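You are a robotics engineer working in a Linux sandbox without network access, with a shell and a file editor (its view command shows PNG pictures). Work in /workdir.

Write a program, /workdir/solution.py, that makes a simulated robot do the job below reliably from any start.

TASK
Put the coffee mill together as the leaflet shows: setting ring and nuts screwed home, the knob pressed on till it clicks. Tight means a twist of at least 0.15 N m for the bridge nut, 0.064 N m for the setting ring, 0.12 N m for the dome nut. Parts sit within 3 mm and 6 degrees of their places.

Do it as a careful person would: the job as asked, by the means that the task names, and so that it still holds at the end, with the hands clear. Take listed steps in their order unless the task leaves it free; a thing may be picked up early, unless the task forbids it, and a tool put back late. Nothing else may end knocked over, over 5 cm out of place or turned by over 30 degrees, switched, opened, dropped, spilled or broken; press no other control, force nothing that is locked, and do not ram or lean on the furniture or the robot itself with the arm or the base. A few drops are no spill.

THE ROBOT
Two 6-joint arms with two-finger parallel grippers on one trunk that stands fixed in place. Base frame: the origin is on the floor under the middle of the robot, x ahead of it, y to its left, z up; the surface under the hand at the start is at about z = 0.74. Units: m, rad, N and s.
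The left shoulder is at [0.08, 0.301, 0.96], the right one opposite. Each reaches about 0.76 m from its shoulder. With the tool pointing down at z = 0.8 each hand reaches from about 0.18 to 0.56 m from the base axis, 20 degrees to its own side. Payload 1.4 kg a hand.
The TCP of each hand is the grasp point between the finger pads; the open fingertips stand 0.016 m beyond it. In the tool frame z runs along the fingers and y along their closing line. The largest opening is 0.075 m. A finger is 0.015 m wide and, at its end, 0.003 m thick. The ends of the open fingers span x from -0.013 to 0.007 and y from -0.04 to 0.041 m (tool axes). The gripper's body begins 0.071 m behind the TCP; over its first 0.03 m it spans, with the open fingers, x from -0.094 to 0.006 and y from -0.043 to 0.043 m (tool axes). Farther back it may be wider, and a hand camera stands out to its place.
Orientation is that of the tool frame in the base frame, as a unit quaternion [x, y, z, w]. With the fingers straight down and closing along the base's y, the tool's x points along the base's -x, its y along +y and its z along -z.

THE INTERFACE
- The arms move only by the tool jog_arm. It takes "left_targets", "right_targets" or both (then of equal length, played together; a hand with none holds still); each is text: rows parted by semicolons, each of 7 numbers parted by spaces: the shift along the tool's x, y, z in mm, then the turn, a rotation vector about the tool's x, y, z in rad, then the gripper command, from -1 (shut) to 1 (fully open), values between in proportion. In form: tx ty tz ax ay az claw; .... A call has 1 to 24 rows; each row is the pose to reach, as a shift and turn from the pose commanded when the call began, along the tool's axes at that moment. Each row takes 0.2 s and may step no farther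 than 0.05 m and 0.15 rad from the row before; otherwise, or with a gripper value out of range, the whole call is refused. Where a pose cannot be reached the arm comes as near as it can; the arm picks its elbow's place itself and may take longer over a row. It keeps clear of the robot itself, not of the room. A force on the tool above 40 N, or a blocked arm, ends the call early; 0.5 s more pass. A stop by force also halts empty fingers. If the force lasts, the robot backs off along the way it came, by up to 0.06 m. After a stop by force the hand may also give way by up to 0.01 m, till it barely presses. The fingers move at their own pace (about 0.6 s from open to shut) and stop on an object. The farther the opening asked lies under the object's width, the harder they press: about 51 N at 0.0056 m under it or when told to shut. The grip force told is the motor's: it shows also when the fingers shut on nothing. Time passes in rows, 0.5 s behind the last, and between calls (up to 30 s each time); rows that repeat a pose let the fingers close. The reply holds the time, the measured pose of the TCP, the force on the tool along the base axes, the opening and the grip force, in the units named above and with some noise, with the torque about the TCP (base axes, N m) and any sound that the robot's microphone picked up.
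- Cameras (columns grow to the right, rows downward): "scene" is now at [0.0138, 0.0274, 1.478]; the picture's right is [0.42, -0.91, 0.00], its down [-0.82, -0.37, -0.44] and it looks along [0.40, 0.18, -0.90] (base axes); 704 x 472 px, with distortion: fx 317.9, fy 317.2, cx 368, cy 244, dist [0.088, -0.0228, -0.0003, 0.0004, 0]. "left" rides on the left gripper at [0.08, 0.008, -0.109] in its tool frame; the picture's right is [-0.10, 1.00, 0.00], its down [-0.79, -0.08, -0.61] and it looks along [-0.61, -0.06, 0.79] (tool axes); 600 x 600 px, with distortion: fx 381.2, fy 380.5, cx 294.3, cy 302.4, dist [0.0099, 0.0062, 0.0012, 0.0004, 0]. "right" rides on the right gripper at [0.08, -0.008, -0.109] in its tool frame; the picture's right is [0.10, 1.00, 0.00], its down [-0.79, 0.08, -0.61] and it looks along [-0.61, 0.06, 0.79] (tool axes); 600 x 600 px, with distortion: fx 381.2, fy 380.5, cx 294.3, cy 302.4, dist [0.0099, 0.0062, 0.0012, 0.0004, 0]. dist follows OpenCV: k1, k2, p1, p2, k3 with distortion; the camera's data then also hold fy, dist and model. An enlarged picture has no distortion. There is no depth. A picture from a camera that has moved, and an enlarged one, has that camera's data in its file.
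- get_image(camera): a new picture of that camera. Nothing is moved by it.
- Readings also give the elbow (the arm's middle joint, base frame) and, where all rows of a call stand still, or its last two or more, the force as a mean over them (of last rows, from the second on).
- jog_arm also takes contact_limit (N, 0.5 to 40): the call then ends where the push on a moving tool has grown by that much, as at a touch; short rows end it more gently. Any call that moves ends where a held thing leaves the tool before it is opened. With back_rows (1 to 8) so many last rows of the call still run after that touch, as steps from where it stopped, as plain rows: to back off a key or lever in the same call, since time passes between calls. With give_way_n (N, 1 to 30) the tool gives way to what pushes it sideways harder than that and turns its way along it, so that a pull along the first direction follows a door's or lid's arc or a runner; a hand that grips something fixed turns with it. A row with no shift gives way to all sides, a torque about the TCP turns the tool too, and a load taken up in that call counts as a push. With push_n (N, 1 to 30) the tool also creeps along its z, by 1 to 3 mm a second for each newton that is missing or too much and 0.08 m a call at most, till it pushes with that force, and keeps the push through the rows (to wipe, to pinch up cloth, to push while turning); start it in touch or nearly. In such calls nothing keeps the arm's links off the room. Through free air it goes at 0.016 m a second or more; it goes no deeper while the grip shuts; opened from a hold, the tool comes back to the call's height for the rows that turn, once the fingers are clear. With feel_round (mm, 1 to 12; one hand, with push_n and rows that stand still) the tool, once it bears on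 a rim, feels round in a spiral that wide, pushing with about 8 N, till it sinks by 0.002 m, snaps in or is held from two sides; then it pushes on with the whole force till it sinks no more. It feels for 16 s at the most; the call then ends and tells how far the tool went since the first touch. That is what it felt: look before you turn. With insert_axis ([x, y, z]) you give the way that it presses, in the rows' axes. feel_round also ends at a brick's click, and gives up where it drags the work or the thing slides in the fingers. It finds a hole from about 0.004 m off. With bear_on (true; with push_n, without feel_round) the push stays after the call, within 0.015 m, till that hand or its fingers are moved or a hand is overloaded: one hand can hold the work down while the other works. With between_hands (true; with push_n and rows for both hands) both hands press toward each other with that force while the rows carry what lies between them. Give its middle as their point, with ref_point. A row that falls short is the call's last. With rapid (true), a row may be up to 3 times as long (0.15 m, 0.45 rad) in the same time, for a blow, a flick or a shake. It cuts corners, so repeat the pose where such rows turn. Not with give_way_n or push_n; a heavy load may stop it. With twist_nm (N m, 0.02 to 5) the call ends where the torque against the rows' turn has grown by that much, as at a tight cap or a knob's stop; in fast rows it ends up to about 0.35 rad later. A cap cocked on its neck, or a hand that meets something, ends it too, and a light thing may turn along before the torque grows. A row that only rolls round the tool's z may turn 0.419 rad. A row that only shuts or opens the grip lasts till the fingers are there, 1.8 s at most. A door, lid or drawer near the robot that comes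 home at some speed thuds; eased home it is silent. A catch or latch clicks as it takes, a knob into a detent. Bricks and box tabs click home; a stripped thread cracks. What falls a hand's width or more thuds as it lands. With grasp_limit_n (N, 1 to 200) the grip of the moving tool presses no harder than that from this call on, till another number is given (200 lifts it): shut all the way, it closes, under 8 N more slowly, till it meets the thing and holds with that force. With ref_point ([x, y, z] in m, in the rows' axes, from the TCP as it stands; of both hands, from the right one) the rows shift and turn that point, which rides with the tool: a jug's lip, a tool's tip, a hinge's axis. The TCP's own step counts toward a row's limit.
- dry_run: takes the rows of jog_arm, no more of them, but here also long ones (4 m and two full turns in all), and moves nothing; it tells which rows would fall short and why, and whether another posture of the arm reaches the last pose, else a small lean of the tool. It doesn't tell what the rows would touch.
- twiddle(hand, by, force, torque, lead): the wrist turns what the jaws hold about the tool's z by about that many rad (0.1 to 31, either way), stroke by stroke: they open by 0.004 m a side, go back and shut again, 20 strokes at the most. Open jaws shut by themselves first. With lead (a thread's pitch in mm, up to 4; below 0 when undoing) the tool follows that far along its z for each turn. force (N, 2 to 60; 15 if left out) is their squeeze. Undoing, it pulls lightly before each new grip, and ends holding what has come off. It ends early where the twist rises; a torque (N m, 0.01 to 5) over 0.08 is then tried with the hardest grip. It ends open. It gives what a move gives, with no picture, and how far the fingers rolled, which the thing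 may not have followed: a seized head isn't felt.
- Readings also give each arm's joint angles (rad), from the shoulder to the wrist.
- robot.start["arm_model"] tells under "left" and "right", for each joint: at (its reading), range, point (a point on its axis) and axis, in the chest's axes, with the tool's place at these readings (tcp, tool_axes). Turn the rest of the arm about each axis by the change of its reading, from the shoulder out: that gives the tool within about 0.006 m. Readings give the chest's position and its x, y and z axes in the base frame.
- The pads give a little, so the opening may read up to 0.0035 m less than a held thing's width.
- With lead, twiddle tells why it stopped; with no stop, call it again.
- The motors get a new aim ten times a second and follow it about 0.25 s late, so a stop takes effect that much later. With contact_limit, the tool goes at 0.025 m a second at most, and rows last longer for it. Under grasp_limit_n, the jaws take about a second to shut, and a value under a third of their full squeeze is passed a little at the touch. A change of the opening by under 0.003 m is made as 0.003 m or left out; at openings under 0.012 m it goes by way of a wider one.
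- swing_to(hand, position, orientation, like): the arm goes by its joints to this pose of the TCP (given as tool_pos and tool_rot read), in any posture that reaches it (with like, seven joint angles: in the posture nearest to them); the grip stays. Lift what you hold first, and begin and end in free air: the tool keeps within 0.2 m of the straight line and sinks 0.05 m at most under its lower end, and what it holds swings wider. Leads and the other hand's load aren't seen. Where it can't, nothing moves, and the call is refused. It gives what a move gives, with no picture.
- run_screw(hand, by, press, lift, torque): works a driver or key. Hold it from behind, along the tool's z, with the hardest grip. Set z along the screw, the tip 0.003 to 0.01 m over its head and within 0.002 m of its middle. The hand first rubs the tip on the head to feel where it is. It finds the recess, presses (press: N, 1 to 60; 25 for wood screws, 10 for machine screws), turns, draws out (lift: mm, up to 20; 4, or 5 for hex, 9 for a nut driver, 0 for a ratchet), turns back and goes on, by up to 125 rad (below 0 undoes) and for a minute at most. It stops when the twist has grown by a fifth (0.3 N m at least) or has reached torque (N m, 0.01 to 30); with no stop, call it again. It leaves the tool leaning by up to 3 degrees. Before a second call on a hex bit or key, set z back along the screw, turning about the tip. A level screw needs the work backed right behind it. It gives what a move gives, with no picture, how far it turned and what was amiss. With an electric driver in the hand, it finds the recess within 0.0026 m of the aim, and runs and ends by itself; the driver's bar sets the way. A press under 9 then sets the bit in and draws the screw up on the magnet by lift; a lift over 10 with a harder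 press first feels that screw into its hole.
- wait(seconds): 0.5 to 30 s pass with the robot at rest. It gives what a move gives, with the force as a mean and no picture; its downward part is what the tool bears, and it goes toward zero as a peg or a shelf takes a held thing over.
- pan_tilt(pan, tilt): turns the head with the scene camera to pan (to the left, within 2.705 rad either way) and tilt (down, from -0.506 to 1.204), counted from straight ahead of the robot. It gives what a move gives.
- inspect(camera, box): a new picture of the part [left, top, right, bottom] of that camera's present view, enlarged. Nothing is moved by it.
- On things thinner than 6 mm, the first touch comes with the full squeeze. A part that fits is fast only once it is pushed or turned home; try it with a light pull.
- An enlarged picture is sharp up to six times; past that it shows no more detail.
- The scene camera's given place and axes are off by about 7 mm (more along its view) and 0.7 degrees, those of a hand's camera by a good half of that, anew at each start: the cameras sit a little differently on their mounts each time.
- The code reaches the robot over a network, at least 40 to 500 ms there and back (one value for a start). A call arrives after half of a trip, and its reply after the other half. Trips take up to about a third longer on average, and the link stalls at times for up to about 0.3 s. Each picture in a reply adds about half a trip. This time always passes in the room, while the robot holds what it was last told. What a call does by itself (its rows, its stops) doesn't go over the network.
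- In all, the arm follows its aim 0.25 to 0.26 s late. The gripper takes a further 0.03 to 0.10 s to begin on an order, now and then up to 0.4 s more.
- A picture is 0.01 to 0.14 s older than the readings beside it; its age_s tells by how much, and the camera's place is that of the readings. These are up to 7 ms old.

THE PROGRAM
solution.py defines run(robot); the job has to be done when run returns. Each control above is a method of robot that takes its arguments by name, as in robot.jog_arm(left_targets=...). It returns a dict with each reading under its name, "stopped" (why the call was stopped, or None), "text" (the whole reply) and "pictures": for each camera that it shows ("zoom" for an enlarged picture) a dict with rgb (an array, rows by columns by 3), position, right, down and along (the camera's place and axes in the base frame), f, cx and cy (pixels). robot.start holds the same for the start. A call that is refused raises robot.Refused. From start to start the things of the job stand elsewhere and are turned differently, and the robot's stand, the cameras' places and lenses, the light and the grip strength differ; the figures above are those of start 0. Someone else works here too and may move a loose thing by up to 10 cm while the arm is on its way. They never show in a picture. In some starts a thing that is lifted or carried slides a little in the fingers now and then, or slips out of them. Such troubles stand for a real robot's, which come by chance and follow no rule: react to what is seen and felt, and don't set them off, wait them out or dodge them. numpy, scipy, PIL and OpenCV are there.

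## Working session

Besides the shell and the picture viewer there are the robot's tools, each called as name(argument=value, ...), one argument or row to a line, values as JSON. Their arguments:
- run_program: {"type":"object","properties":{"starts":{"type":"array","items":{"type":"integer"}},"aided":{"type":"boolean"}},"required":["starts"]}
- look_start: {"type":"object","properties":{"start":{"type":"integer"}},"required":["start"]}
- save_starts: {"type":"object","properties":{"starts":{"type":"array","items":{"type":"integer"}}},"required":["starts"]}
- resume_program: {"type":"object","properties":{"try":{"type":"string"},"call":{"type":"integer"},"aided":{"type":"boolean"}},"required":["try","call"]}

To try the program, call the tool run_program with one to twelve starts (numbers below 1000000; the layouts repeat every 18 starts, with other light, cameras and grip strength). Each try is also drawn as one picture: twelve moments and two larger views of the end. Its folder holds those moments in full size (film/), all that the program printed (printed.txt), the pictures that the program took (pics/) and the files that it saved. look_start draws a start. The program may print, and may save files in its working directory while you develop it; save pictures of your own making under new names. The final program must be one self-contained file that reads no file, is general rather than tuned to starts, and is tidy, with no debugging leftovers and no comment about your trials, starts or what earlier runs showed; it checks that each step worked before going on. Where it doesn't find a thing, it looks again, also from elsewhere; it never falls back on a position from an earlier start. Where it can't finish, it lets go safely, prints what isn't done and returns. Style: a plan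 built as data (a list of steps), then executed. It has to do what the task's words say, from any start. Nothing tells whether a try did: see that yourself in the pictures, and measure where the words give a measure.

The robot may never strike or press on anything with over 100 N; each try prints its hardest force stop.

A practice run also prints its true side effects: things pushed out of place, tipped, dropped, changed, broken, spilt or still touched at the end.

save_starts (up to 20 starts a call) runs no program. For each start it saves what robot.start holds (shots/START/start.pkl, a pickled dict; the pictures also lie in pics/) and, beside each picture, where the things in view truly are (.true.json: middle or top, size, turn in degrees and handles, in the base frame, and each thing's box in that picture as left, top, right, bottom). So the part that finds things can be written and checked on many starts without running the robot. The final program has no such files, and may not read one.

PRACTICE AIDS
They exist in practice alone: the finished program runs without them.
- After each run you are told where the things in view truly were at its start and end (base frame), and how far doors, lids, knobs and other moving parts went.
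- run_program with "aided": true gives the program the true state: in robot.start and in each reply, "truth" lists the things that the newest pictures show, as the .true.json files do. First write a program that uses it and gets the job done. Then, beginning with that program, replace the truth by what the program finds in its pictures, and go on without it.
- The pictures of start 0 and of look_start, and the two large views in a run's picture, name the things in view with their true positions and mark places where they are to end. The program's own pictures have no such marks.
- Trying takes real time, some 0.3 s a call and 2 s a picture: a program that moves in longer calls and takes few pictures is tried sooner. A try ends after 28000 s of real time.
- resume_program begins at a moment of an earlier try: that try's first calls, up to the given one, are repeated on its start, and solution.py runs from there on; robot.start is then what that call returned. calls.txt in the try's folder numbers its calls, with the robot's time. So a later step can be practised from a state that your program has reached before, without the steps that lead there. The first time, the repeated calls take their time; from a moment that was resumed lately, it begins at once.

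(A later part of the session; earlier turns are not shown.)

```bash
cd /workdir && cat src/85_mill.py
```

```text
# ---------------------------------------------------------------- the steps of the job

@dataclasses.dataclass
class Step:
    """One thing to do with one part. Heights are in mm over the case's foot, x in mm along the bridge.

    The part goes down along its guide, past the mouths (where it first meets something narrow) to its seat, and is
    let go drop above that. A threaded part stops at first by thread short of its seat, and takes torque (N m).
    What is held by the other hand meanwhile keeps the spindle from turning along.
    The drawer's heights count from the case's middle out through the opening."""
    action: str
    name: str
    seat: float = 0.0
    mouths: tuple = ()
    guide: str = 'case'
    x: float = 0.0
    drop: float = 0.0
    thread: float = 0.0
    pitch: float = 0.0
    torque: float = 0.0
    held: str = ''


SILL, HUB, SQUARE = 10 * MM, 9.5 * MM, 6.0 * MM


class Mill:
    """Puts parts onto the mill."""

    def __init__(self, hands):
        self.hands, self.rig, self.eyes, self.world = hands, hands.rig, hands.eyes, hands.world
        self.case = self.world['case']

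    def place(self, step, height):
        """The pose on a step's axis at this height."""
        case = self.case.T
        if step.name == 'drawer':
            return case @ shift(0, -height * MM, SILL)
        if step.guide == 'case':
            return case @ shift(step.x * MM, 0, height * MM)
        guide = self.world[step.guide].T
        guide = guide @ shift(step.x * MM)
        return guide @ shift(z=(case[2, 3] + height * MM - guide[2, 3]) / guide[2, 2])

    def offset(self, step):
        """How far a part is from its seat: sideways and upward (mm), and its tilt (degrees)."""
        T = inv(self.place(step, step.seat)) @ self.world[step.name].T
        return norm(T[:2, 3]) / MM, T[2, 3] / MM, np.degrees(angle(T[:3, 2], UP))

    def on_axis(self, step, play):
        """A part is on its step's axis, wherever it was thought to be. Along it, it may have moved by about play (m)."""
        body = self.world[step.name]
        body.unsettle((0.5 * MM, 0.5 * MM, play), (0.02, 0.02, 0), np.zeros(3))
        frame = body.frame().seen_from(self.world[step.guide].frame() @ shift(step.x * MM))
        self.world.belief.observe(frame.J[[0, 1, 3, 4]], np.r_[-frame.T[:2, 3], rotvec(swing(frame.T[:3, 2], UP))[:2]],
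                                  [0.35 * MM] * 2 + [min(0.015, 0.5 * MM / body.shape.high[2])] * 2)
        if step.guide == 'spindle':
            self.on_axis(Step('', 'spindle'), 0.1 * MM)

    def find(self, step):
        """Look over the table, and see which way the case faces."""
        finder = self.hands.finder
        for arm in self.world.arms.values():
            self.eyes.find_fingers(arm)
        finder.survey()
        if not all(self.world[name].known for name in BOARDS):
            raise Trouble('the boards are not seen')
        finder.seek(self.world[step.name])
        finder.face_case()

    def stand(self, step):
        """Stand the case where both hands can work on it."""
        for _ in range(3):
            poses, costs = sites(self.world)
            if costs[0] < costs.min() + 1.2 and not self.case.parent:
                return
            station = Station(poses[1:], cost=3 * costs[1:])
            self.hands.put_down(self.hands.fetch(self.world[step.name], station), station)

    def bring(self, step, spins, way=None):
        """Fetch a part and hold it before its place, turned in one of these ways against the case.

        Returns the arm, and the part's goal as a function of height."""
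        body, hands, end = self.world[step.name], self.hands, step.seat + step.thread + step.drop
        place = pose(self.case.T[:3, :3], self.place(step, end)[:3, 3])
        way = UP * (step.mouths[0] + 14 - end) * MM if way is None else way
        station = Station([place @ turn(z=spin) for spin in spins], way, 1.0, care=8)
        arm = hands.fetch(body, station)
        chosen = hands.hold_at(arm, station)[1]
        spin = inv(self.case.T) @ chosen
        if self.case not in hands.carry(arm, shift(*way) @ chosen):
            raise Lost(self.case, 'is not where it was')

        def goal(height):
            place = self.place(step, height)
            return stood(body.T, place, True) if body.shape.turned else pose((self.case.T @ spin)[:3, :3], place[:3, 3])
        return arm, goal

    def line_up(self, arm, goal, across):
        """Bring the held part to a goal that is worked out anew from each look. What counts is the miss across its way."""
        body = arm.load
        self.rig.glide(arm, goal() @ inv(body.local), pace=0.3)
        for _ in range(4):
            self.hands.watch(arm)
            if norm(across @ gap(body.T, goal())[:3]) < 0.6 * MM:
                break
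            self.rig.settle(arm, goal(), body.local)

    def enter(self, arm, goal, mouth, lowest, keyed=False):
        """Pass a mouth. Where the part meets the rim instead, it is drawn back and tried a little to one side."""
        body, depth = arm.load, min(6, mouth - lowest)
        axes = swing(UP, unit(gap(goal(0), goal(1))[:3])).T
        for sideways in ((0, 0), (0, 0), (0.9, 0), (-0.9, 0), (0, 0.9), (0, -0.9)):
            aside = shift(*sideways @ axes[:2] * MM)
            self.line_up(arm, lambda: aside @ goal(mouth + 2.5), axes[:2])
            for twist in (0.0, 0.2, -0.2) if keyed else (0.0,):
                self.rig.glide(arm, aside @ goal(mouth - depth) @ turn(z=twist) @ inv(body.local), pace=0.1)
                if axes[2] @ gap(body.T, goal(mouth))[:3] > 0.35 * depth * MM:
                    return True
            body.unsettle(0.4 * MM, 0.03, arm.grip.place[:3, 3])
        return False

    def feed(self, arm, goal, step):
        """Take a part past all its mouths and a little beyond where it is let go."""
        body, lowest = arm.load, step.seat + step.thread + step.drop - 2
        for mouth in step.mouths:
            if not self.enter(arm, goal, mouth, lowest - 1, keyed=body.kind == 'crank' and mouth == step.mouths[-1]):
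                self.rig.glide(arm, goal(step.mouths[0] + 14) @ inv(body.local), pace=0.2)
                raise Trouble(f'the {body.name} does not go on')
        self.rig.glide(arm, goal(lowest) @ inv(body.local), pace=0.15)

    def slide(self, step):
        """Slide the drawer in by its front, as far as the fingers can follow."""
        drawer, clear = self.world[step.name], shift(z=2.5 * MM)
        arm, goal = self.bring(step, [0.0], self.case.T[:3, :3] @ (0, -0.088, 0.025))
        self.feed(arm, lambda height: clear @ goal(height), step)
        self.hands.watch(arm)
        self.hands.let_go(arm, self.case)
        drawer.level_at(SILL, 0.4 * MM)

    def shut(self, step):
        """Push the drawer home by its knob with the shut fingers."""
        rig, drawer, arm = self.rig, self.world[step.name], self.world.arms['left']
        grips = grips_for(drawer, 'before the drawer')
        station = Station([self.place(step, step.seat - 10)], -0.045 * self.case.T[:3, 1])
        if (at := Holds(self.world, arm, station, grips, self.world.obstacles(arm, drawer, arms=False)).best()) is None:
            raise Trouble('the knob of the drawer is out of reach')

        def touching(out, back=0.0):
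            """The tool's pose at which it touches the drawer that stands out by so much."""
            return self.place(step, step.seat + out - 10) @ grips[at[1]].tool @ shift(z=-back)

        rig.park(self.world.other(arm))
        for farther in (4, 8, 14, None):
            rig.travel(arm, arm.nearest(touching(self.offset(step)[0] + 10, 0.045)), 0.0)
            drawer.unsettle((0.7 * MM, 2.5 * MM, 0), (0, 0, 0.02))
            if drawer not in self.eyes.look(arm):
                raise Lost(drawer, 'is not seen in the case')
            if self.offset(step)[0] < 1.6:
                return
            if farther:
                rig.glide(arm, touching(self.offset(step)[0] + 10), pace=0.4)
                rig.glide(arm, touching(-farther), pace=0.15)
                rig.glide(arm, touching(10), touching(10, 0.03), pace=0.4)
                drawer.put(shift(0, -step.seat * MM, SILL), spread(0.7 * MM, 2 * MM, 0.4 * MM, [0.005] * 3), self.case)
                self.case.unsettle((2 * MM, 2 * MM, 0), (0, 0, 0.02))
        raise Trouble('the drawer does not shut')

    def lower(self, step, spins=None):
        """Lower a part onto its seat, or onto the start of its thread."""
        body = self.world[step.name]
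        arm, goal = self.bring(step, spins or (ALL_ROUND if body.shape.turned else (0, np.pi)))
        with contextlib.suppress(Lost):
            self.feed(arm, goal, step)
            self.hands.watch(arm)
        self.release(arm, step)

    def release(self, arm, step):
        """Let go of a part, unless it has just slipped out, and see whether it has come to its seat."""
        body, rest = self.world[step.name], step.seat + step.thread
        fall = np.clip(self.offset(step)[1] - step.thread, 0, 6 if arm.load else None) * MM
        parent = self.world['crank' if step.guide == 'crank' else 'case']
        if step.guide == 'spindle':
            self.world['spindle'].unsettle((0.3 * MM, 0.3 * MM, 0.1 * MM), 0.005)
        if step.guide == 'crank':
            parent.unsettle(0, (0, 0, 0.04), np.zeros(3))
        arm.load = body
        self.hands.let_go(arm, parent, fall)
        self.on_axis(step, 1.5 * MM)
        if body not in self.eyes.look(arm, body):
            raise Lost(body, 'is not seen on its seat')
        if not self.sits(step):
            raise Trouble(f'the {body.name} does not sit right')
        if not step.thread and parent is self.case:
            body.level_at(rest * MM, 0.3 * MM)

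    def sits(self, step):
        """Whether a part is known to be on its seat or on its thread."""
        body = self.world[step.name]
        if not (body.known and isinstance(body.parent, Body)):
            return False
        aside, above, tilt = self.offset(step)
        return aside < 2.6 and above < step.thread + 2 and tilt < 5 + step.thread

    def screw(self, step):
        """Set a part on its thread and screw it home."""
        body, arm = self.world[step.name], self.world.arms['left']
        if not self.sits(step):
            self.lower(step)
        with Screwing(self, step) as screwing:
            screwing.run()
        self.case.unsettle((1.5 * MM, 1.5 * MM, 0), (0, 0, 0.02))
        if step.held == 'crank':
            self.world['crank'].unsettle(0, 0.05, np.zeros(3))
            self.world['crank'].level_at(step.seat * MM - HUB, 0.5 * MM)
        self.on_axis(step, 1.5 * MM)
        self.eyes.look(arm)
        self.eyes.look(arm, body)
        for each in self.world.arms.values() if step.held else ():
            self.rig.park(each)
        if self.offset(step)[1] > 3:
            raise Trouble(f'the {body.name} is tight before it is home')
        body.level_at(step.seat * MM, 0.3 * MM)

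    def toward_helper(self):
        """A turn for the crank at which the right hand can hold it. Near a diagonal, a push on it cannot tip the case."""
        wanted = -1.25 - yaw_of(self.case.T)
        off = wrap(wanted - np.pi / 4, np.pi / 2)
        return wanted - off + np.clip(off, -0.26, 0.26)

    def key(self, step):
        """Turn the spindle's square to suit the crank, and lower the crank onto it."""
        spin, spindle = self.toward_helper(), self.world['spindle']
        with Turning(self, Step('', 'setting ring', guide='spindle'), spindle, SQUARE, lambda: step.seat + 3) as turning:
            turning.square(yaw_of(self.case.T) + spin)
        self.lower(step, [spin])

    def press(self, step):
        """Press a part on, harder and harder, until it clicks."""
        rig, body = self.rig, self.world[step.name]
        arm, goal = self.bring(step, ALL_ROUND)
        rig.heard = ''
        rig.grip(arm, 0.0, 200)
        with contextlib.suppress(Lost):
            self.feed(arm, goal, step)
            for force in (8, 13, 18, 23, 28, 33):
                if not rig.clicked():
                    rig.press(arm, -force * UP)
            rig.relax(arm)
            self.hands.watch(arm)
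        with contextlib.suppress(Trouble if rig.clicked() else ()):
            self.release(arm, step)
        if not rig.clicked():
            raise Trouble(f'the {body.name} has not clicked')

    def point(self, step):
        """Turn the crank by the dome nut until it lies along the bridge, as the leaflet shows it."""
        crank, nut = self.world['crank'], self.world['dome nut']
        for _ in range(4):
            if abs(wrap(yaw_of(crank.local))) < 0.022:
                return
            with Turning(self, step, nut, 2 * nut.shape.high[0], lambda: step.seat) as turning:
                turning.swivel(yaw_of(self.case.T))
            crank.unsettle(0, (0, 0, 0.04), np.zeros(3))
            self.eyes.look(self.world.arms['left'])
        raise Trouble('the crank does not stay along the bridge')
```

```bash
cd /workdir && cat src/75_holds.py src/77_route.py
```

```text
# ---------------------------------------------------------------- ways to hold a thing

DOWN = pose(np.diag([-1.0, 1.0, -1.0]))


class Grip:
    """A way to pinch a body. The fingers close along the y axis of place and reach depth (mm) beyond it."""

    def __init__(self, body, place, width, depth, pitch, cost):
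        self.place, self.width = place, width * MM
        self.tool = place @ turn(y=pitch) @ DOWN @ shift(z=depth * MM - TIP)
        self.opening = min(self.width + 0.014, WIDEST)
        points = apply(inv(self.tool), body.cloud)
        self.back = min(TIP - points[:, 2].min() + 0.022, 0.065)
        self.room = min(finger_distance(points, self.opening).min(), *(box_distance(points, *box).min() / 3 for box in HOUSINGS))
        self.cost = cost + 2 * short_of(self.room, 0.005)


def short_of(value, enough):
    return np.maximum(1 - value / enough, 0) ** 2


def grips_for(body, kind=None):
    """Grips at each of a body's places, from above and pitched by up to the most. The first depth is the best."""
    grips = [Grip(body, pose(rot(way), np.array(at) * MM), width, depth, pitch, cost + 0.25 * rank)
             for places, width, depths, most, cost in PINCHES[kind or body.kind] for at, way in places
             for rank, depth in enumerate(depths) for pitch in np.radians(np.arange(-180, 180, 10)) if abs(pitch) <= most]
    return [grip for grip in grips if grip.room > 0.001]


def on_axis(*heights):
    return [((0, 0, height), (0, 0, 0)) for height in heights]


def both_ways(*places):
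    return [(at, rotvec(rot(way) @ rot((0, 0, half)))) for at, way in places for half in (0, np.pi)]


# Where each thing is pinched: places (point and turn), width and depths in mm, the most pitch, and a cost.
PINCHES = {
    'case': [(both_ways(*(((0, y, 68), (0, 0, 0)) for y in (-40, 40))), 43.8, (4,), 0.8, 0)],
    'drawer': [(both_ways(*(((x, -98.1, 37), (0, 0, 0)) for x in (-23, 23))), 7.2, (10,), 0.9, 0),
               (both_ways(*(((x, -52, 31), (0, 0, np.pi / 2)) for x in (-41.4, 41.4))), 4.8, (10,), 0.9, 0.5),
               (both_ways(((0, -2.4, 31), (0, 0, 0))), 4.8, (10,), 0.9, 0.5)],
    'before the drawer': [(both_ways(((0, -136.4, 24), (0, 0, 0))), 0.0, (6,), 0.9, 0)],
    'ring burr': [(on_axis(14.5), 43.8, (3.5,), 4, 0), (on_axis(12), 43.8, (5,), 4, 0.6)],
    'spindle': [(on_axis(76), 7.8, (14,), 4, 0), (on_axis(54), 7.8, (5, 3.5), 4, 0.3)],
    'funnel': [(both_ways(((0, 37.2, 30), (-0.535, 0, 0))), 3.0, (9,), 0.9, 0)],
    'bridge': [(both_ways(((0, 0, 4), (0, 0, 0))), 31.7, (6, 3), 0.9, 0)],
    'bush': [(on_axis(11), 21.8, (3.5,), 4, 0)],
    'bridge nut': [(on_axis(6.5), 19.2, (4.8, 3), 4, 0)],
    'thrust washer': [(on_axis(1), 28.0, (3.5, 0.8), 0.9, 0)],
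    'setting ring': [(on_axis(5), 35.0, (3.5, 2), 4, 0)],
    'lock washer': [(on_axis(1), 23.8, (3.0, 0.8), 0.9, 0)],
    'crank': [(both_ways(((0, 0, 5.5), (0, 0, 0))), 23.6, (4.0,), 0.9, 0)],
    'dome nut': [(on_axis(7.5), 17.2, (5, 3), 4, 0)],
    'knob': [(on_axis(22), 27.2, (7, 4), 4, 0)],
}


def levelled(T):
    """The pose turned about its own z until its y is level."""
    return T @ turn(z=np.arctan2(T[2, 1], T[2, 0])) if abs(T[2, 2]) < 0.9995 else T


class Station:
    """Where a body is taken up or let go: any of the poses will do, each at its cost. It comes or leaves along way (m).

    The tool may lean from the vertical by so much. Care weighs against a stretched arm, which moves jerkily."""

    def __init__(self, poses, way=UP * 0.03, lean=np.pi, cost=0.0, care=2.0):
        self.poses, self.way, self.lean, self.cost, self.care = np.array(poses), way, lean, cost, care


class Holds:
    """What it costs an arm to hold a body at a station, by pose and grip. Obstacles are heeded only when needed."""

    def __init__(self, world, arm, station, grips, obstacles):
        self.world, self.arm, self.station, self.grips, self.obstacles = world, arm, station, grips, obstacles
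        self.tools = station.poses[:, None] @ np.array([grip.tool for grip in grips])
        joints = np.array([inverse(arm.hand, shift(*way) @ self.tools) for way in (0 * UP, station.way)])
        room, elbow = leeway(joints).min(0), joints[..., 2].min(0)
        lean = np.arccos(np.clip(-self.tools[..., 2, 2], -1, 1))
        lowest = (self.tools[..., 2, :3] @ np.vstack(hand_corners(0.0)).T).min(-1) + self.tools[..., 2, 3]
        costs = np.add.outer(station.cost, [grip.cost for grip in grips]) + 0.8 * lean ** 2 + 2 * short_of(room, 0.25)
        costs += station.care * short_of(elbow - LIMITS[2, 0], 1.0)
        self.costs = np.where((room > 0.01) & (lean <= station.lean) & (lowest > TABLE), costs, np.inf)
        self.checked = np.zeros(self.costs.shape, bool)

    def check(self, at):
        """Add to one hold what its lack of room costs. The others grow a little less promising."""
        world, arm, T, grip = self.world, self.arm, self.tools[at], self.grips[at[1]]
        self.checked[at] = True
        self.costs[~self.checked] += 0.01
        least = np.array([world.headroom(T, grip.opening)[0], 1, 1, 1])
        for stop in (T, T @ shift(z=-0.3 * grip.back), T @ shift(z=-grip.back), shift(*self.station.way) @ T):
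            gaps = world.clearance(arm.hand, stop, grip.opening, self.obstacles, floor=False)
            least[1:] = np.minimum(least[1:], (*gaps, leeway(arm.solve(stop))))
            if (least < (0.0002, 0.0003, 0.006, 0.015)).any():
                self.costs[at] = np.inf
                return
        self.costs[at] += short_of(least, np.array([0.0015, 0.006, 0.03, 0.15])) @ (1, 1.5, 3, 2)

    def best(self):
        """The index of the cheapest hold, or None."""
        while np.isfinite(self.costs.min()):
            at = np.unravel_index(self.costs.argmin(), self.costs.shape)
            if self.checked[at]:
                return at
            self.check(at)
        return None
# ---------------------------------------------------------------- how a thing gets from here to there

CHANGE_OF_GRIP = 2.5


def free_spots(world, body, count=24):
    """Level places on the table or the boards with room around them, and how much room (m)."""
    spots = np.array([(x, y, TABLE) for x in np.arange(0.21, 0.56, 0.015) for y in np.arange(-0.3, 0.6, 0.015)])
    spots = spots[world.inland(spots) > 0.025]
    ring = level(circle(body.shape.radius + 0.008, 12), 0)
    spots[:, 2] = world.floor(spots[:, None] + ring).max(1)
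    spots = spots[world.floor(spots[:, None] + ring * (1 if body.shape.turned else 0.35)).min(1) == spots[:, 2]]
    room = world.elbow_room(spots, body) - body.shape.radius
    reach = np.max([np.linalg.norm((spots - foot(hand))[:, :2], axis=1) for hand in SIDES], 0)
    chosen = []
    for k in np.argsort(np.maximum(reach, 0.42) - 2 * np.minimum(room, 0.05)):
        if room[k] > 0.012 and len(chosen) < count and all(norm(spots[k] - spots[j]) > 0.04 for j in chosen):
            chosen.append(k)
    return spots[chosen], room[chosen]


def stages(world, body):
    """Stations at which a body can be put down to be taken up again in another way."""
    shape, found = body.shape, []
    for spot, room in zip(*free_spots(world, body)):
        cost = 2 * short_of(room, 0.05)
        if not shape.turned:
            found += [Station([T @ shift(*-shape.centre[:2])], cost=cost) for T in spun(shift(*spot), 8)]
            continue
        if body.kind != 'spindle':
            found.append(Station(spun(shift(*spot), 24), cost=cost + (3 if 'washer' in body.kind else 0)))
        if body.kind in LYING and (body.kind == 'spindle' or body.T[2, 2] < 0.5):
            found += [Station(spun(T @ lying(body.kind), 2), cost=cost + 0.5) for T in spun(shift(*spot), 8)]
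    return found


def beyond(value, limit, scale):
    return (np.maximum(value - limit, 0) / scale) ** 2


def sites(world):
    """Poses in which the case can stand, the present one first, and how awkward each makes the work.

    The left hand must reach the studs from above and the drawer's start, the right one the spindle from the side."""
    case, drawer = world['case'], world['drawer']
    spots = [shift(x, y, TABLE) for x in np.arange(0.32, 0.48, 0.01) for y in np.arange(-0.08, 0.3, 0.01)]
    poses = np.concatenate([[case.T], *(spun(spot, 24) for spot in spots)])

    def at(xs, ys):
        points = np.array([(x * MM, y * MM, 0, 1) for x in xs for y in ys])
        return points @ poses[:, :3].transpose(0, 2, 1)

    def reach(hand, points):
        return np.linalg.norm((points - foot(hand))[..., :2], axis=-1).max(1)

    base, lane = at(*[np.linspace(-69, 69, 7)] * 2), at(np.linspace(-50, 50, 5), np.linspace(-190, -80, 5))
    rim = at(*[np.linspace(-80, 80, 5)] * 2)
    room, lane_room = world.elbow_room(base, case).min(1), world.elbow_room(lane, case, drawer).min(1)
    helper = foot('right') - poses[:, :3, 3]
    askew = np.arctan2(poses[:, 1, 0], poses[:, 0, 0]) - np.arctan2(helper[:, 1], helper[:, 0]) + np.radians(115)
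    costs = (beyond(reach('left', at((-51, 51), [0])), 0.37, 0.03) + beyond(0.345, poses[:, 0, 3], 0.015)
             + beyond(abs(reach('right', at([0], [0])) - 0.5), 0.025, 0.03) + beyond(reach('left', at([0], [-170])), 0.45, 0.03)
             + 2 * np.sin(askew) ** 2 - np.cos(askew) + 2 * short_of(room, 0.045) + 12 * short_of(lane_room, 0.03)
             + 12 * (lane[..., 0].min(1) < 0.24) + (world.floor(rim) > TABLE).any(1))
    barred = (world.floor(base) > TABLE).any(1) | (room < 0.012) | (world.inland(base).min(1) < -0.03)
    order = np.where(barred, np.inf, costs)[1:].reshape(-1, 24).argsort(0)[:12:3] * 24 + np.arange(24) + 1
    chosen = [0, *(k for k in order.ravel() if not barred[k])]
    return poses[chosen], costs[chosen]


def route(world, body, goal, hands=tuple(SIDES)):
    """The first leg of the cheapest way to the goal: the arm, its grip, the tool's pose, and where to put the body."""
    grips, arms = grips_for(body), [world.arms[hand] for hand in hands]
    obstacles = world.obstacles(arms[0], body, arms=False)

    def holds(station):
        return [Holds(world, arm, station, grips, obstacles) for arm in arms]

    def cheapest(stops):
        while True:
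            table = np.array([[each.costs.min(0) for each in stop] for stop in stops])
            cost, path = shortest(table)
            unchecked = []
            for stop, (arm, grip) in path:
                each = stops[stop][arm]
                unchecked += [(each, at) for at in [(each.costs[:, grip].argmin(), grip)] if not each.checked[at]]
            if np.isinf(cost) or not unchecked:
                return cost, path
            for each, at in unchecked:
                if not each.checked[at]:
                    each.check(at)

    stops = [holds(Station(spun(levelled(body.T), 24) if body.shape.turned else [body.T])), holds(goal)]
    cost, path = cheapest(stops)
    if cost > CHANGE_OF_GRIP + 1 and body.kind != 'case':
        stops += [holds(stage) for stage in stages(world, body)]
        cost, path = cheapest(stops)
    if np.isinf(cost):
        raise Trouble(f'no way to bring the {body.name} to its place')
    (_, (arm, grip)), (stop, _) = path[:2]
    first = stops[0][arm]
    return arms[arm], grips[grip], first.tools[first.costs[:, grip].argmin(), grip], stops[stop][arm].station


def shortest(table):
    """The cheapest chain of holds from stop 0 to stop 1, given their costs by stop, arm and grip."""
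    flat = table.reshape(len(table), -1)
    held, trails = flat[0], [[(0, k)] for k in range(flat.shape[1])]
    best = np.inf, []
    for _ in range(3 if len(flat) > 2 else 1):
        k = (held + flat[1]).argmin()
        best = min(best, (held[k] + flat[1, k], trails[k] + [(1, k)]), key=lambda item: item[0])
        if len(flat) > 2:
            put = held + flat[2:]
            by = put.argmin(1)
            taken = put.min(1)[:, None] + CHANGE_OF_GRIP + flat[2:]
            held = taken.min(0)
            trails = [trails[by[m]] + [(m + 2, by[m]), (m + 2, k)] for k, m in enumerate(taken.argmin(0))]
    return best[0], [(stop, divmod(k, table.shape[2])) for stop, k in best[1]]
```

```bash
cd /workdir && cat src/65_rig.py src/80_hands.py
```

```text
# ---------------------------------------------------------------- driving the robot

class Trouble(Exception):
    """A step has not gone as it should."""


class Rig:
    """The robot's controls, with the joints' friction made up for."""

    def __init__(self, robot, world):
        self.robot, self.world = robot, world
        self.reply = robot.start
        self.heard = ''

    def call(self, control, **arguments):
        try:
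            reply = getattr(self.robot, control)(**arguments)
        except self.robot.Refused as refusal:
            raise Trouble(f'{control} was refused: {refusal}') from refusal
        self.reply = reply
        self.heard += str(reply.get('heard', ''))
        self.take_readings()
        return reply

    def clicked(self):
        return 'snap' in self.heard or 'click' in self.heard

    def take_readings(self):
        for hand, arm in self.world.arms.items():
            told = forward(hand, joint_angles(hand, self.reply[hand + '_joint angles']))
            arm.read(pose(told[:3, :3], self.reply[hand + '_tool_pos']))
            arm.opening = self.reply[hand + '_width']

    def anchor(self, arm):
        """Rows count from the robot's own aim, which it does not tell. Set that aim to where the arm stands."""
        aim = forward(arm.hand, arm.q + arm.sag(arm.q))
        with contextlib.suppress(Trouble):
            self.call('swing_to', hand=arm.hand, position=aim[:3, 3].tolist(), like=self.reply[arm.hand + '_joint angles'],
                      orientation=Rotation.from_matrix(aim[:3, :3]).as_quat().tolist())
            arm.aim = aim
            self.take_readings()

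    def command(self, arm, aims, **options):
        """Play these commanded joint angles, a row each. Tells whether all were played."""
        rows = [arm.aim]
        for q in aims:
            aim = forward(arm.hand, q + arm.sag(q))
            step = gap(rows[-1], aim)
            count = int(max(norm(step[:3]) / 0.048, norm(step[3:]) / 0.146) / (3 if options.get('rapid') else 1)) + 1
            rows += [nudged(aim, step * ((k + 1) / count - 1)) for k in range(count)]
        for first in range(1, len(rows), 24):
            chunk = rows[first:first + 24]
            steps = [inv(arm.aim) @ T for T in chunk]
            text = ';'.join(' '.join(f'{v:.5f}' for v in (*step[:3, 3] / MM, *rotvec(step[:3, :3]), arm.asked / WIDEST * 2 - 1))
                            for step in steps)
            reply = self.call('jog_arm', **{arm.hand + '_targets': text}, **options)
            whole = not reply['stopped'] and not any('out of reach' in key for key in reply)
            arm.aim = chunk[-1] if whole else forward(arm.hand, arm.q + arm.sag(arm.q))
            self.take_readings()
            if not whole:
                return False
        return True

    def follow(self, arm, path, pace=1.0, **options):
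        """Move the joints through a path of readings, easing in and out."""
        path = np.vstack([arm.q, path])
        lengths = np.maximum(np.linalg.norm(np.diff(path, axis=0) * LEVERS, axis=1) / 0.035,
                             np.abs(np.diff(path, axis=0)).max(1) / 0.125) / pace
        along = np.r_[0, np.cumsum(lengths + 1e-9)]
        count = int(np.ceil(along[-1] + 1.5 * min(along[-1], 1.5)))
        speeds = np.minimum(np.minimum(np.arange(count), np.arange(count)[::-1]) + 1, 3)
        marks = np.cumsum(speeds) / speeds.sum() * along[-1]
        rows = np.array([np.interp(marks, along, joint) for joint in path.T]).T
        aims, lead, last = [], np.clip(arm.lead, -STICKING / 2, STICKING / 2), arm.q
        for q in rows:
            moves = np.abs(q - last) > 0.0018
            lead = np.where(moves, np.sign(q - last) * STICKING, lead)
            last = np.where(moves, q, last)
            aims.append(last + lead)
        return self.command(arm, aims, **options)

    def nudge(self, arm, change):
        """Turn the joints by a little, first taking up their friction."""
        way = np.sign(change) * (np.abs(change) > 0.001)
        lead = np.where(way, way * np.maximum(way * arm.lead, 0.7 * STICKING) + 0.8 * change,
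                        np.clip(arm.lead, -STICKING / 2, STICKING / 2))
        return self.command(arm, [arm.q + lead])

    def settle(self, arm, goal, point=pose(), tolerances=(0.55 * MM, 0.55 * MM, 1.3 * MM, 0.017, 0.017, 0.025)):
        """Bring a frame that rides with the tool to the goal. The wrist does the finest part of it."""
        weights = 1 / np.array(tolerances)
        for _ in range(7):
            T = arm.T
            miss = gap(T @ point, goal) * weights
            if np.abs(miss).max() < 1:
                return True
            J = jacobian(arm.hand, arm.q)
            J[:3] -= skew((T @ point - T)[:3, 3]) @ J[3:]
            J = J * weights[:, None]
            for reluctance in ((60, 1e4, 1e4, 30, 30, 30), (20, 20, 20, 10, 10, 10)):
                change = np.linalg.solve(J.T @ J + spread(reluctance), J.T @ miss)
                if np.abs(miss - J @ change).max() < 0.75:
                    break
            self.nudge(arm, change)
        return False

    def glide(self, arm, *goals, pace=0.6, **options):
        """Move the tool in straight lines."""
        path, T = [], arm.T
        for goal in goals:
            step = gap(T, goal)
            count = int(max(norm(step[:3]) / 0.012, norm(step[3:]) / 0.1)) + 1
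            path += [arm.nearest(nudged(T, step * (k + 1) / count)) for k in range(count)]
            T = goal
        return self.follow(arm, path, pace, **options)

    def press(self, arm, force, rest=None, rows=3):
        """Lean on what the tool touches with this force (N), from where it stands or from the readings rest."""
        rest = arm.q if rest is None else rest
        torques = jacobian(arm.hand, rest)[:3].T @ force
        aim, last = rest + torques / STIFFNESS + STICKING * np.tanh(torques / STIFFNESS / STICKING), arm.q + arm.lead
        return self.command(arm, np.linspace(last, aim, rows + 1)[1:])

    def relax(self, arm):
        """Stop leaning on anything."""
        self.command(arm, np.linspace(arm.q + arm.lead, arm.q, 3)[1:])

    def grip(self, arm, opening, squeeze=200, relaxed=False):
        """Set the fingers' opening, or shut them with that force."""
        if relaxed:
            self.relax(arm)
        arm.asked = min(opening, WIDEST)
        self.command(arm, [arm.q + arm.lead], grasp_limit_n=squeeze)

    def travel(self, arm, q, opening=None):
        """Go to these readings by a free way: straight if that is clear, else over the top."""
        world, hand = self.world, arm.hand
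        self.anchor(arm)
        obstacles = world.obstacles(arm)
        error = inv(forward(hand, arm.q)) @ arm.T, inv(forward(hand, q)) @ arm.frame(q).T
        wide = max(arm.opening, opening or 0)

        def room(q, share):
            T = forward(hand, q) @ nudged(error[0], gap(*error) * share)
            gaps = world.clearance(hand, T, wide, obstacles)
            return min(*gaps, world.load_clearance(arm.load.shape, T @ arm.load.local, obstacles) if arm.load else 1)

        def shortfall(path):
            steps = [np.linspace(a, b, int(np.abs((b - a) * LEVERS).sum() / 0.015) + 2)[1:] for a, b in zip(path, path[1:])]
            steps = np.vstack(steps)
            ends = np.minimum(*(np.abs((steps - end) * LEVERS).sum(1) * 0.2 + least
                                for end, least in zip((path[0], path[-1]), at_ends)))
            worst = 0.0
            for k in np.argsort(np.abs(np.arange(len(steps)) - len(steps) / 2)):
                worst = max(worst, min(0.025, ends[k]) - room(steps[k], k / len(steps)))
                if worst >= best[0]:
                    break
            return worst

        at_ends = room(arm.q, 0) - 0.002, room(q, 1) - 0.002
        best = (0.02, None)
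        for path in self.ways(hand, arm.q, q):
            best = min(best, (shortfall(path), path), key=lambda item: item[0])
            if best[0] <= 0:
                break
        if best[0] > 0.012:
            raise Trouble(f'no free way for the {hand} arm')
        arm.asked = arm.asked if opening is None else min(opening, WIDEST)
        if not self.follow(arm, best[1][1:], 0.8 if arm.load else 1.1):
            raise Trouble(f'the {hand} arm was stopped on its way')

    @staticmethod
    def ways(hand, start, end):
        """Paths between two sets of joint angles, from the most direct to the most cautious."""
        def raised(q, height, inward):
            T = forward(hand, q)
            out = unit((T[:3, 3] - foot(hand)) * (1, 1, 0))
            T[:3, 3] += UP * max(height - T[2, 3], 0) - out * inward
            lifted = inverse(hand, T)
            return np.clip(lifted, LIMITS[:, 0] + 0.06, LIMITS[:, 1] - 0.06)

        yield [start, end]
        for inward in (0.0, 0.07, 0.15):
            for height in (0.84, 0.89, 0.94, 0.99, 1.04):
                up, over = raised(start, height, inward), raised(end, height, inward)
                yield [start, up, over, end]
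                yield [start, raised(start, height, 0), up, np.r_[over[0], up[1:]], over, raised(end, height, 0), end]

    def park(self, arm):
        """Fold an arm away to its own side, out of the head's view."""
        q = np.array([-SIDES[arm.hand] * 1.6, 0.35, 1.4, 1.3, 0.0, 0.0])
        if np.abs(q - arm.q).max() > 0.1:
            self.travel(arm, q)
# ---------------------------------------------------------------- taking up and putting down

ROUGH = (1.2 * MM, 1.2 * MM, 3 * MM, 0.025, 0.025, 0.025)


class Hands:
    """Moves things about, watching them all the way."""

    def __init__(self, rig, eyes):
        self.rig, self.eyes, self.world, self.belief = rig, eyes, rig.world, rig.world.belief
        self.finder = Finder(rig, eyes)

    def approach(self, arm, body, grip, tool):
        """Bring the open hand before a body, to grip it with the tool at this pose. Tells whether that still suits."""
        if body.shape.turned:
            body.respin(yaw_of(inv(body.T) @ tool @ inv(grip.tool)))
        self.rig.park(self.world.other(arm))
        self.rig.travel(arm, arm.nearest(tool @ shift(z=-grip.back)), grip.opening)
        suits = self.finder.confirm(arm, body)
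        if body.shape.turned:
            body.respin(yaw_of(inv(body.T) @ tool @ inv(grip.tool)))
        return suits

    def take(self, arm, body, grip, squeeze=40):
        """Close the fingers on a body that lies before them."""
        rig, eyes = self.rig, self.eyes
        for back in (grip.back, grip.back - 0.016):
            rig.glide(arm, body.T @ grip.tool @ shift(z=-back))
            eyes.look(arm, body)
        rig.settle(arm, body.T @ grip.tool @ shift(z=-back), tolerances=ROUGH)
        rig.glide(arm, body.T @ grip.tool @ shift(z=-0.001), pace=0.3)
        eyes.look(arm, body)
        rig.settle(arm, body.T @ grip.tool, tolerances=(1.1 * MM, 1.1 * MM, 0.7 * MM, 0.025, 0.025, 0.025))
        rig.grip(arm, 0.0, squeeze)
        if not -0.0045 < arm.opening - grip.width < 0.003:
            rig.grip(arm, grip.opening)
            rig.glide(arm, arm.T @ shift(z=-grip.back))
            raise Lost(body, 'is not between the fingers')
        body.hand_to(arm)
        arm.load, arm.grip = body, grip
        body.unsettle((0.3 * MM, 1.5 * MM, 0.3 * MM), (0.04, 0.012, 0.04), grip.place[:3, 3])
        self.between_pads(body, grip)
        if body.kind == 'funnel':
            body.unsettle(0.5 * MM, 0.1, grip.place[:3, 3])

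    def between_pads(self, body, grip):
        """The pads centre what they hold, and square up its flat or straight sides."""
        place = self.belief.follow(self.belief.fixed(pose()), body.name) @ grip.place
        axes = place.T[:3, {'knob': [], 'bridge': [2], 'crank': [2]}.get(body.kind, [0, 2])].T
        self.belief.observe(np.vstack([place.J[1], np.cross(axes, (0, 1, 0)) @ place.J[3:]]),
                            -np.r_[place.T[1, 3], axes[:, 1]], [0.25 * MM] + [0.015] * len(axes))

    def watch(self, arm, least=300):
        """Look at what an arm holds and at what is around it. The body may have slid in the fingers, or out."""
        body, eyes = arm.load, self.eyes
        if arm.opening < arm.grip.width * 0.5 - 0.001:
            body.hand_to(None)
            arm.load = None
            raise Lost(body, 'has slipped out of the fingers')
        view = eyes.picture(arm.hand, apply(body.T, body.shape.corners), least)
        eyes.follow_slide(view, body, arm.grip.place[:3, 3])
        return eyes.take_in(view)

    def lift(self, arm, way):
        self.rig.glide(arm, shift(*way) @ arm.T, pace=0.4)
        arm.load.unsettle(0.2 * MM, 0.015, arm.grip.place[:3, 3])
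        self.watch(arm, 200)

    def carry(self, arm, T):
        """Bring the held body to about this pose. Returns the good fits of a look around there."""
        try:
            self.rig.travel(arm, arm.nearest(T @ inv(arm.load.local)))
        finally:
            fits = self.watch(arm, 600)
        return fits

    def hold_at(self, arm, *stations):
        """The station and the pose that are best for a body as an arm holds it."""
        body, grip = arm.load, copy.copy(arm.grip)
        grip.tool, obstacles = inv(body.local), self.world.obstacles(arm, arms=False)
        options = [Holds(self.world, arm, station, [grip], obstacles) for station in stations]
        for holds in sorted(options, key=lambda holds: holds.costs.min()):
            if (at := holds.best()) is not None:
                return holds.station, holds.station.poses[at[0]]
        raise Trouble(f'the {body.name} cannot be put there as it is held')

    def let_go(self, arm, parent=None, fall=0.0):
        body, grip = arm.load, arm.grip
        body.hand_to(parent)
        arm.load = None
        self.rig.grip(arm, grip.opening)
        body.sink(fall)
        body.unsettle((0.7 * MM, 0.7 * MM, 1.5 * MM), 0.03)
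        self.rig.glide(arm, arm.T @ shift(z=-grip.back), pace=0.4)

    def put_down(self, arm, *stations):
        rig, body = self.rig, arm.load
        station, goal = self.hold_at(arm, *stations)
        self.carry(arm, shift(*station.way) @ goal)
        for height, pace in ((0.004, 0.4), (-0.002, 0.15)):
            rig.glide(arm, shift(z=height) @ goal @ inv(body.local), pace=pace)
        self.let_go(arm)
        if goal[2, 2] > 0.99 and body.kind != 'crank':
            body.level_at(goal[2, 3])
        self.eyes.look(arm, body)

    def fetch(self, body, station):
        """Get hold of a body in a way that will do at the station, changing hands or grips if need be."""
        if isinstance(arm := body.parent, Arm):
            with contextlib.suppress(Trouble):
                self.hold_at(arm, station)
                return arm
            self.put_down(arm, *stages(self.world, body))
        for _ in range(8):
            self.finder.seek(body)
            way = station.way if body.parent else UP * 0.025
            arm, grip, tool, stop = route(self.world, body, station)
            if self.approach(arm, body, grip, tool):
                self.take(arm, body, grip)
                self.lift(arm, way)
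                if stop is station:
                    return arm
                self.put_down(arm, stop)
        raise Trouble(f'no good hold on the {body.name}')
```

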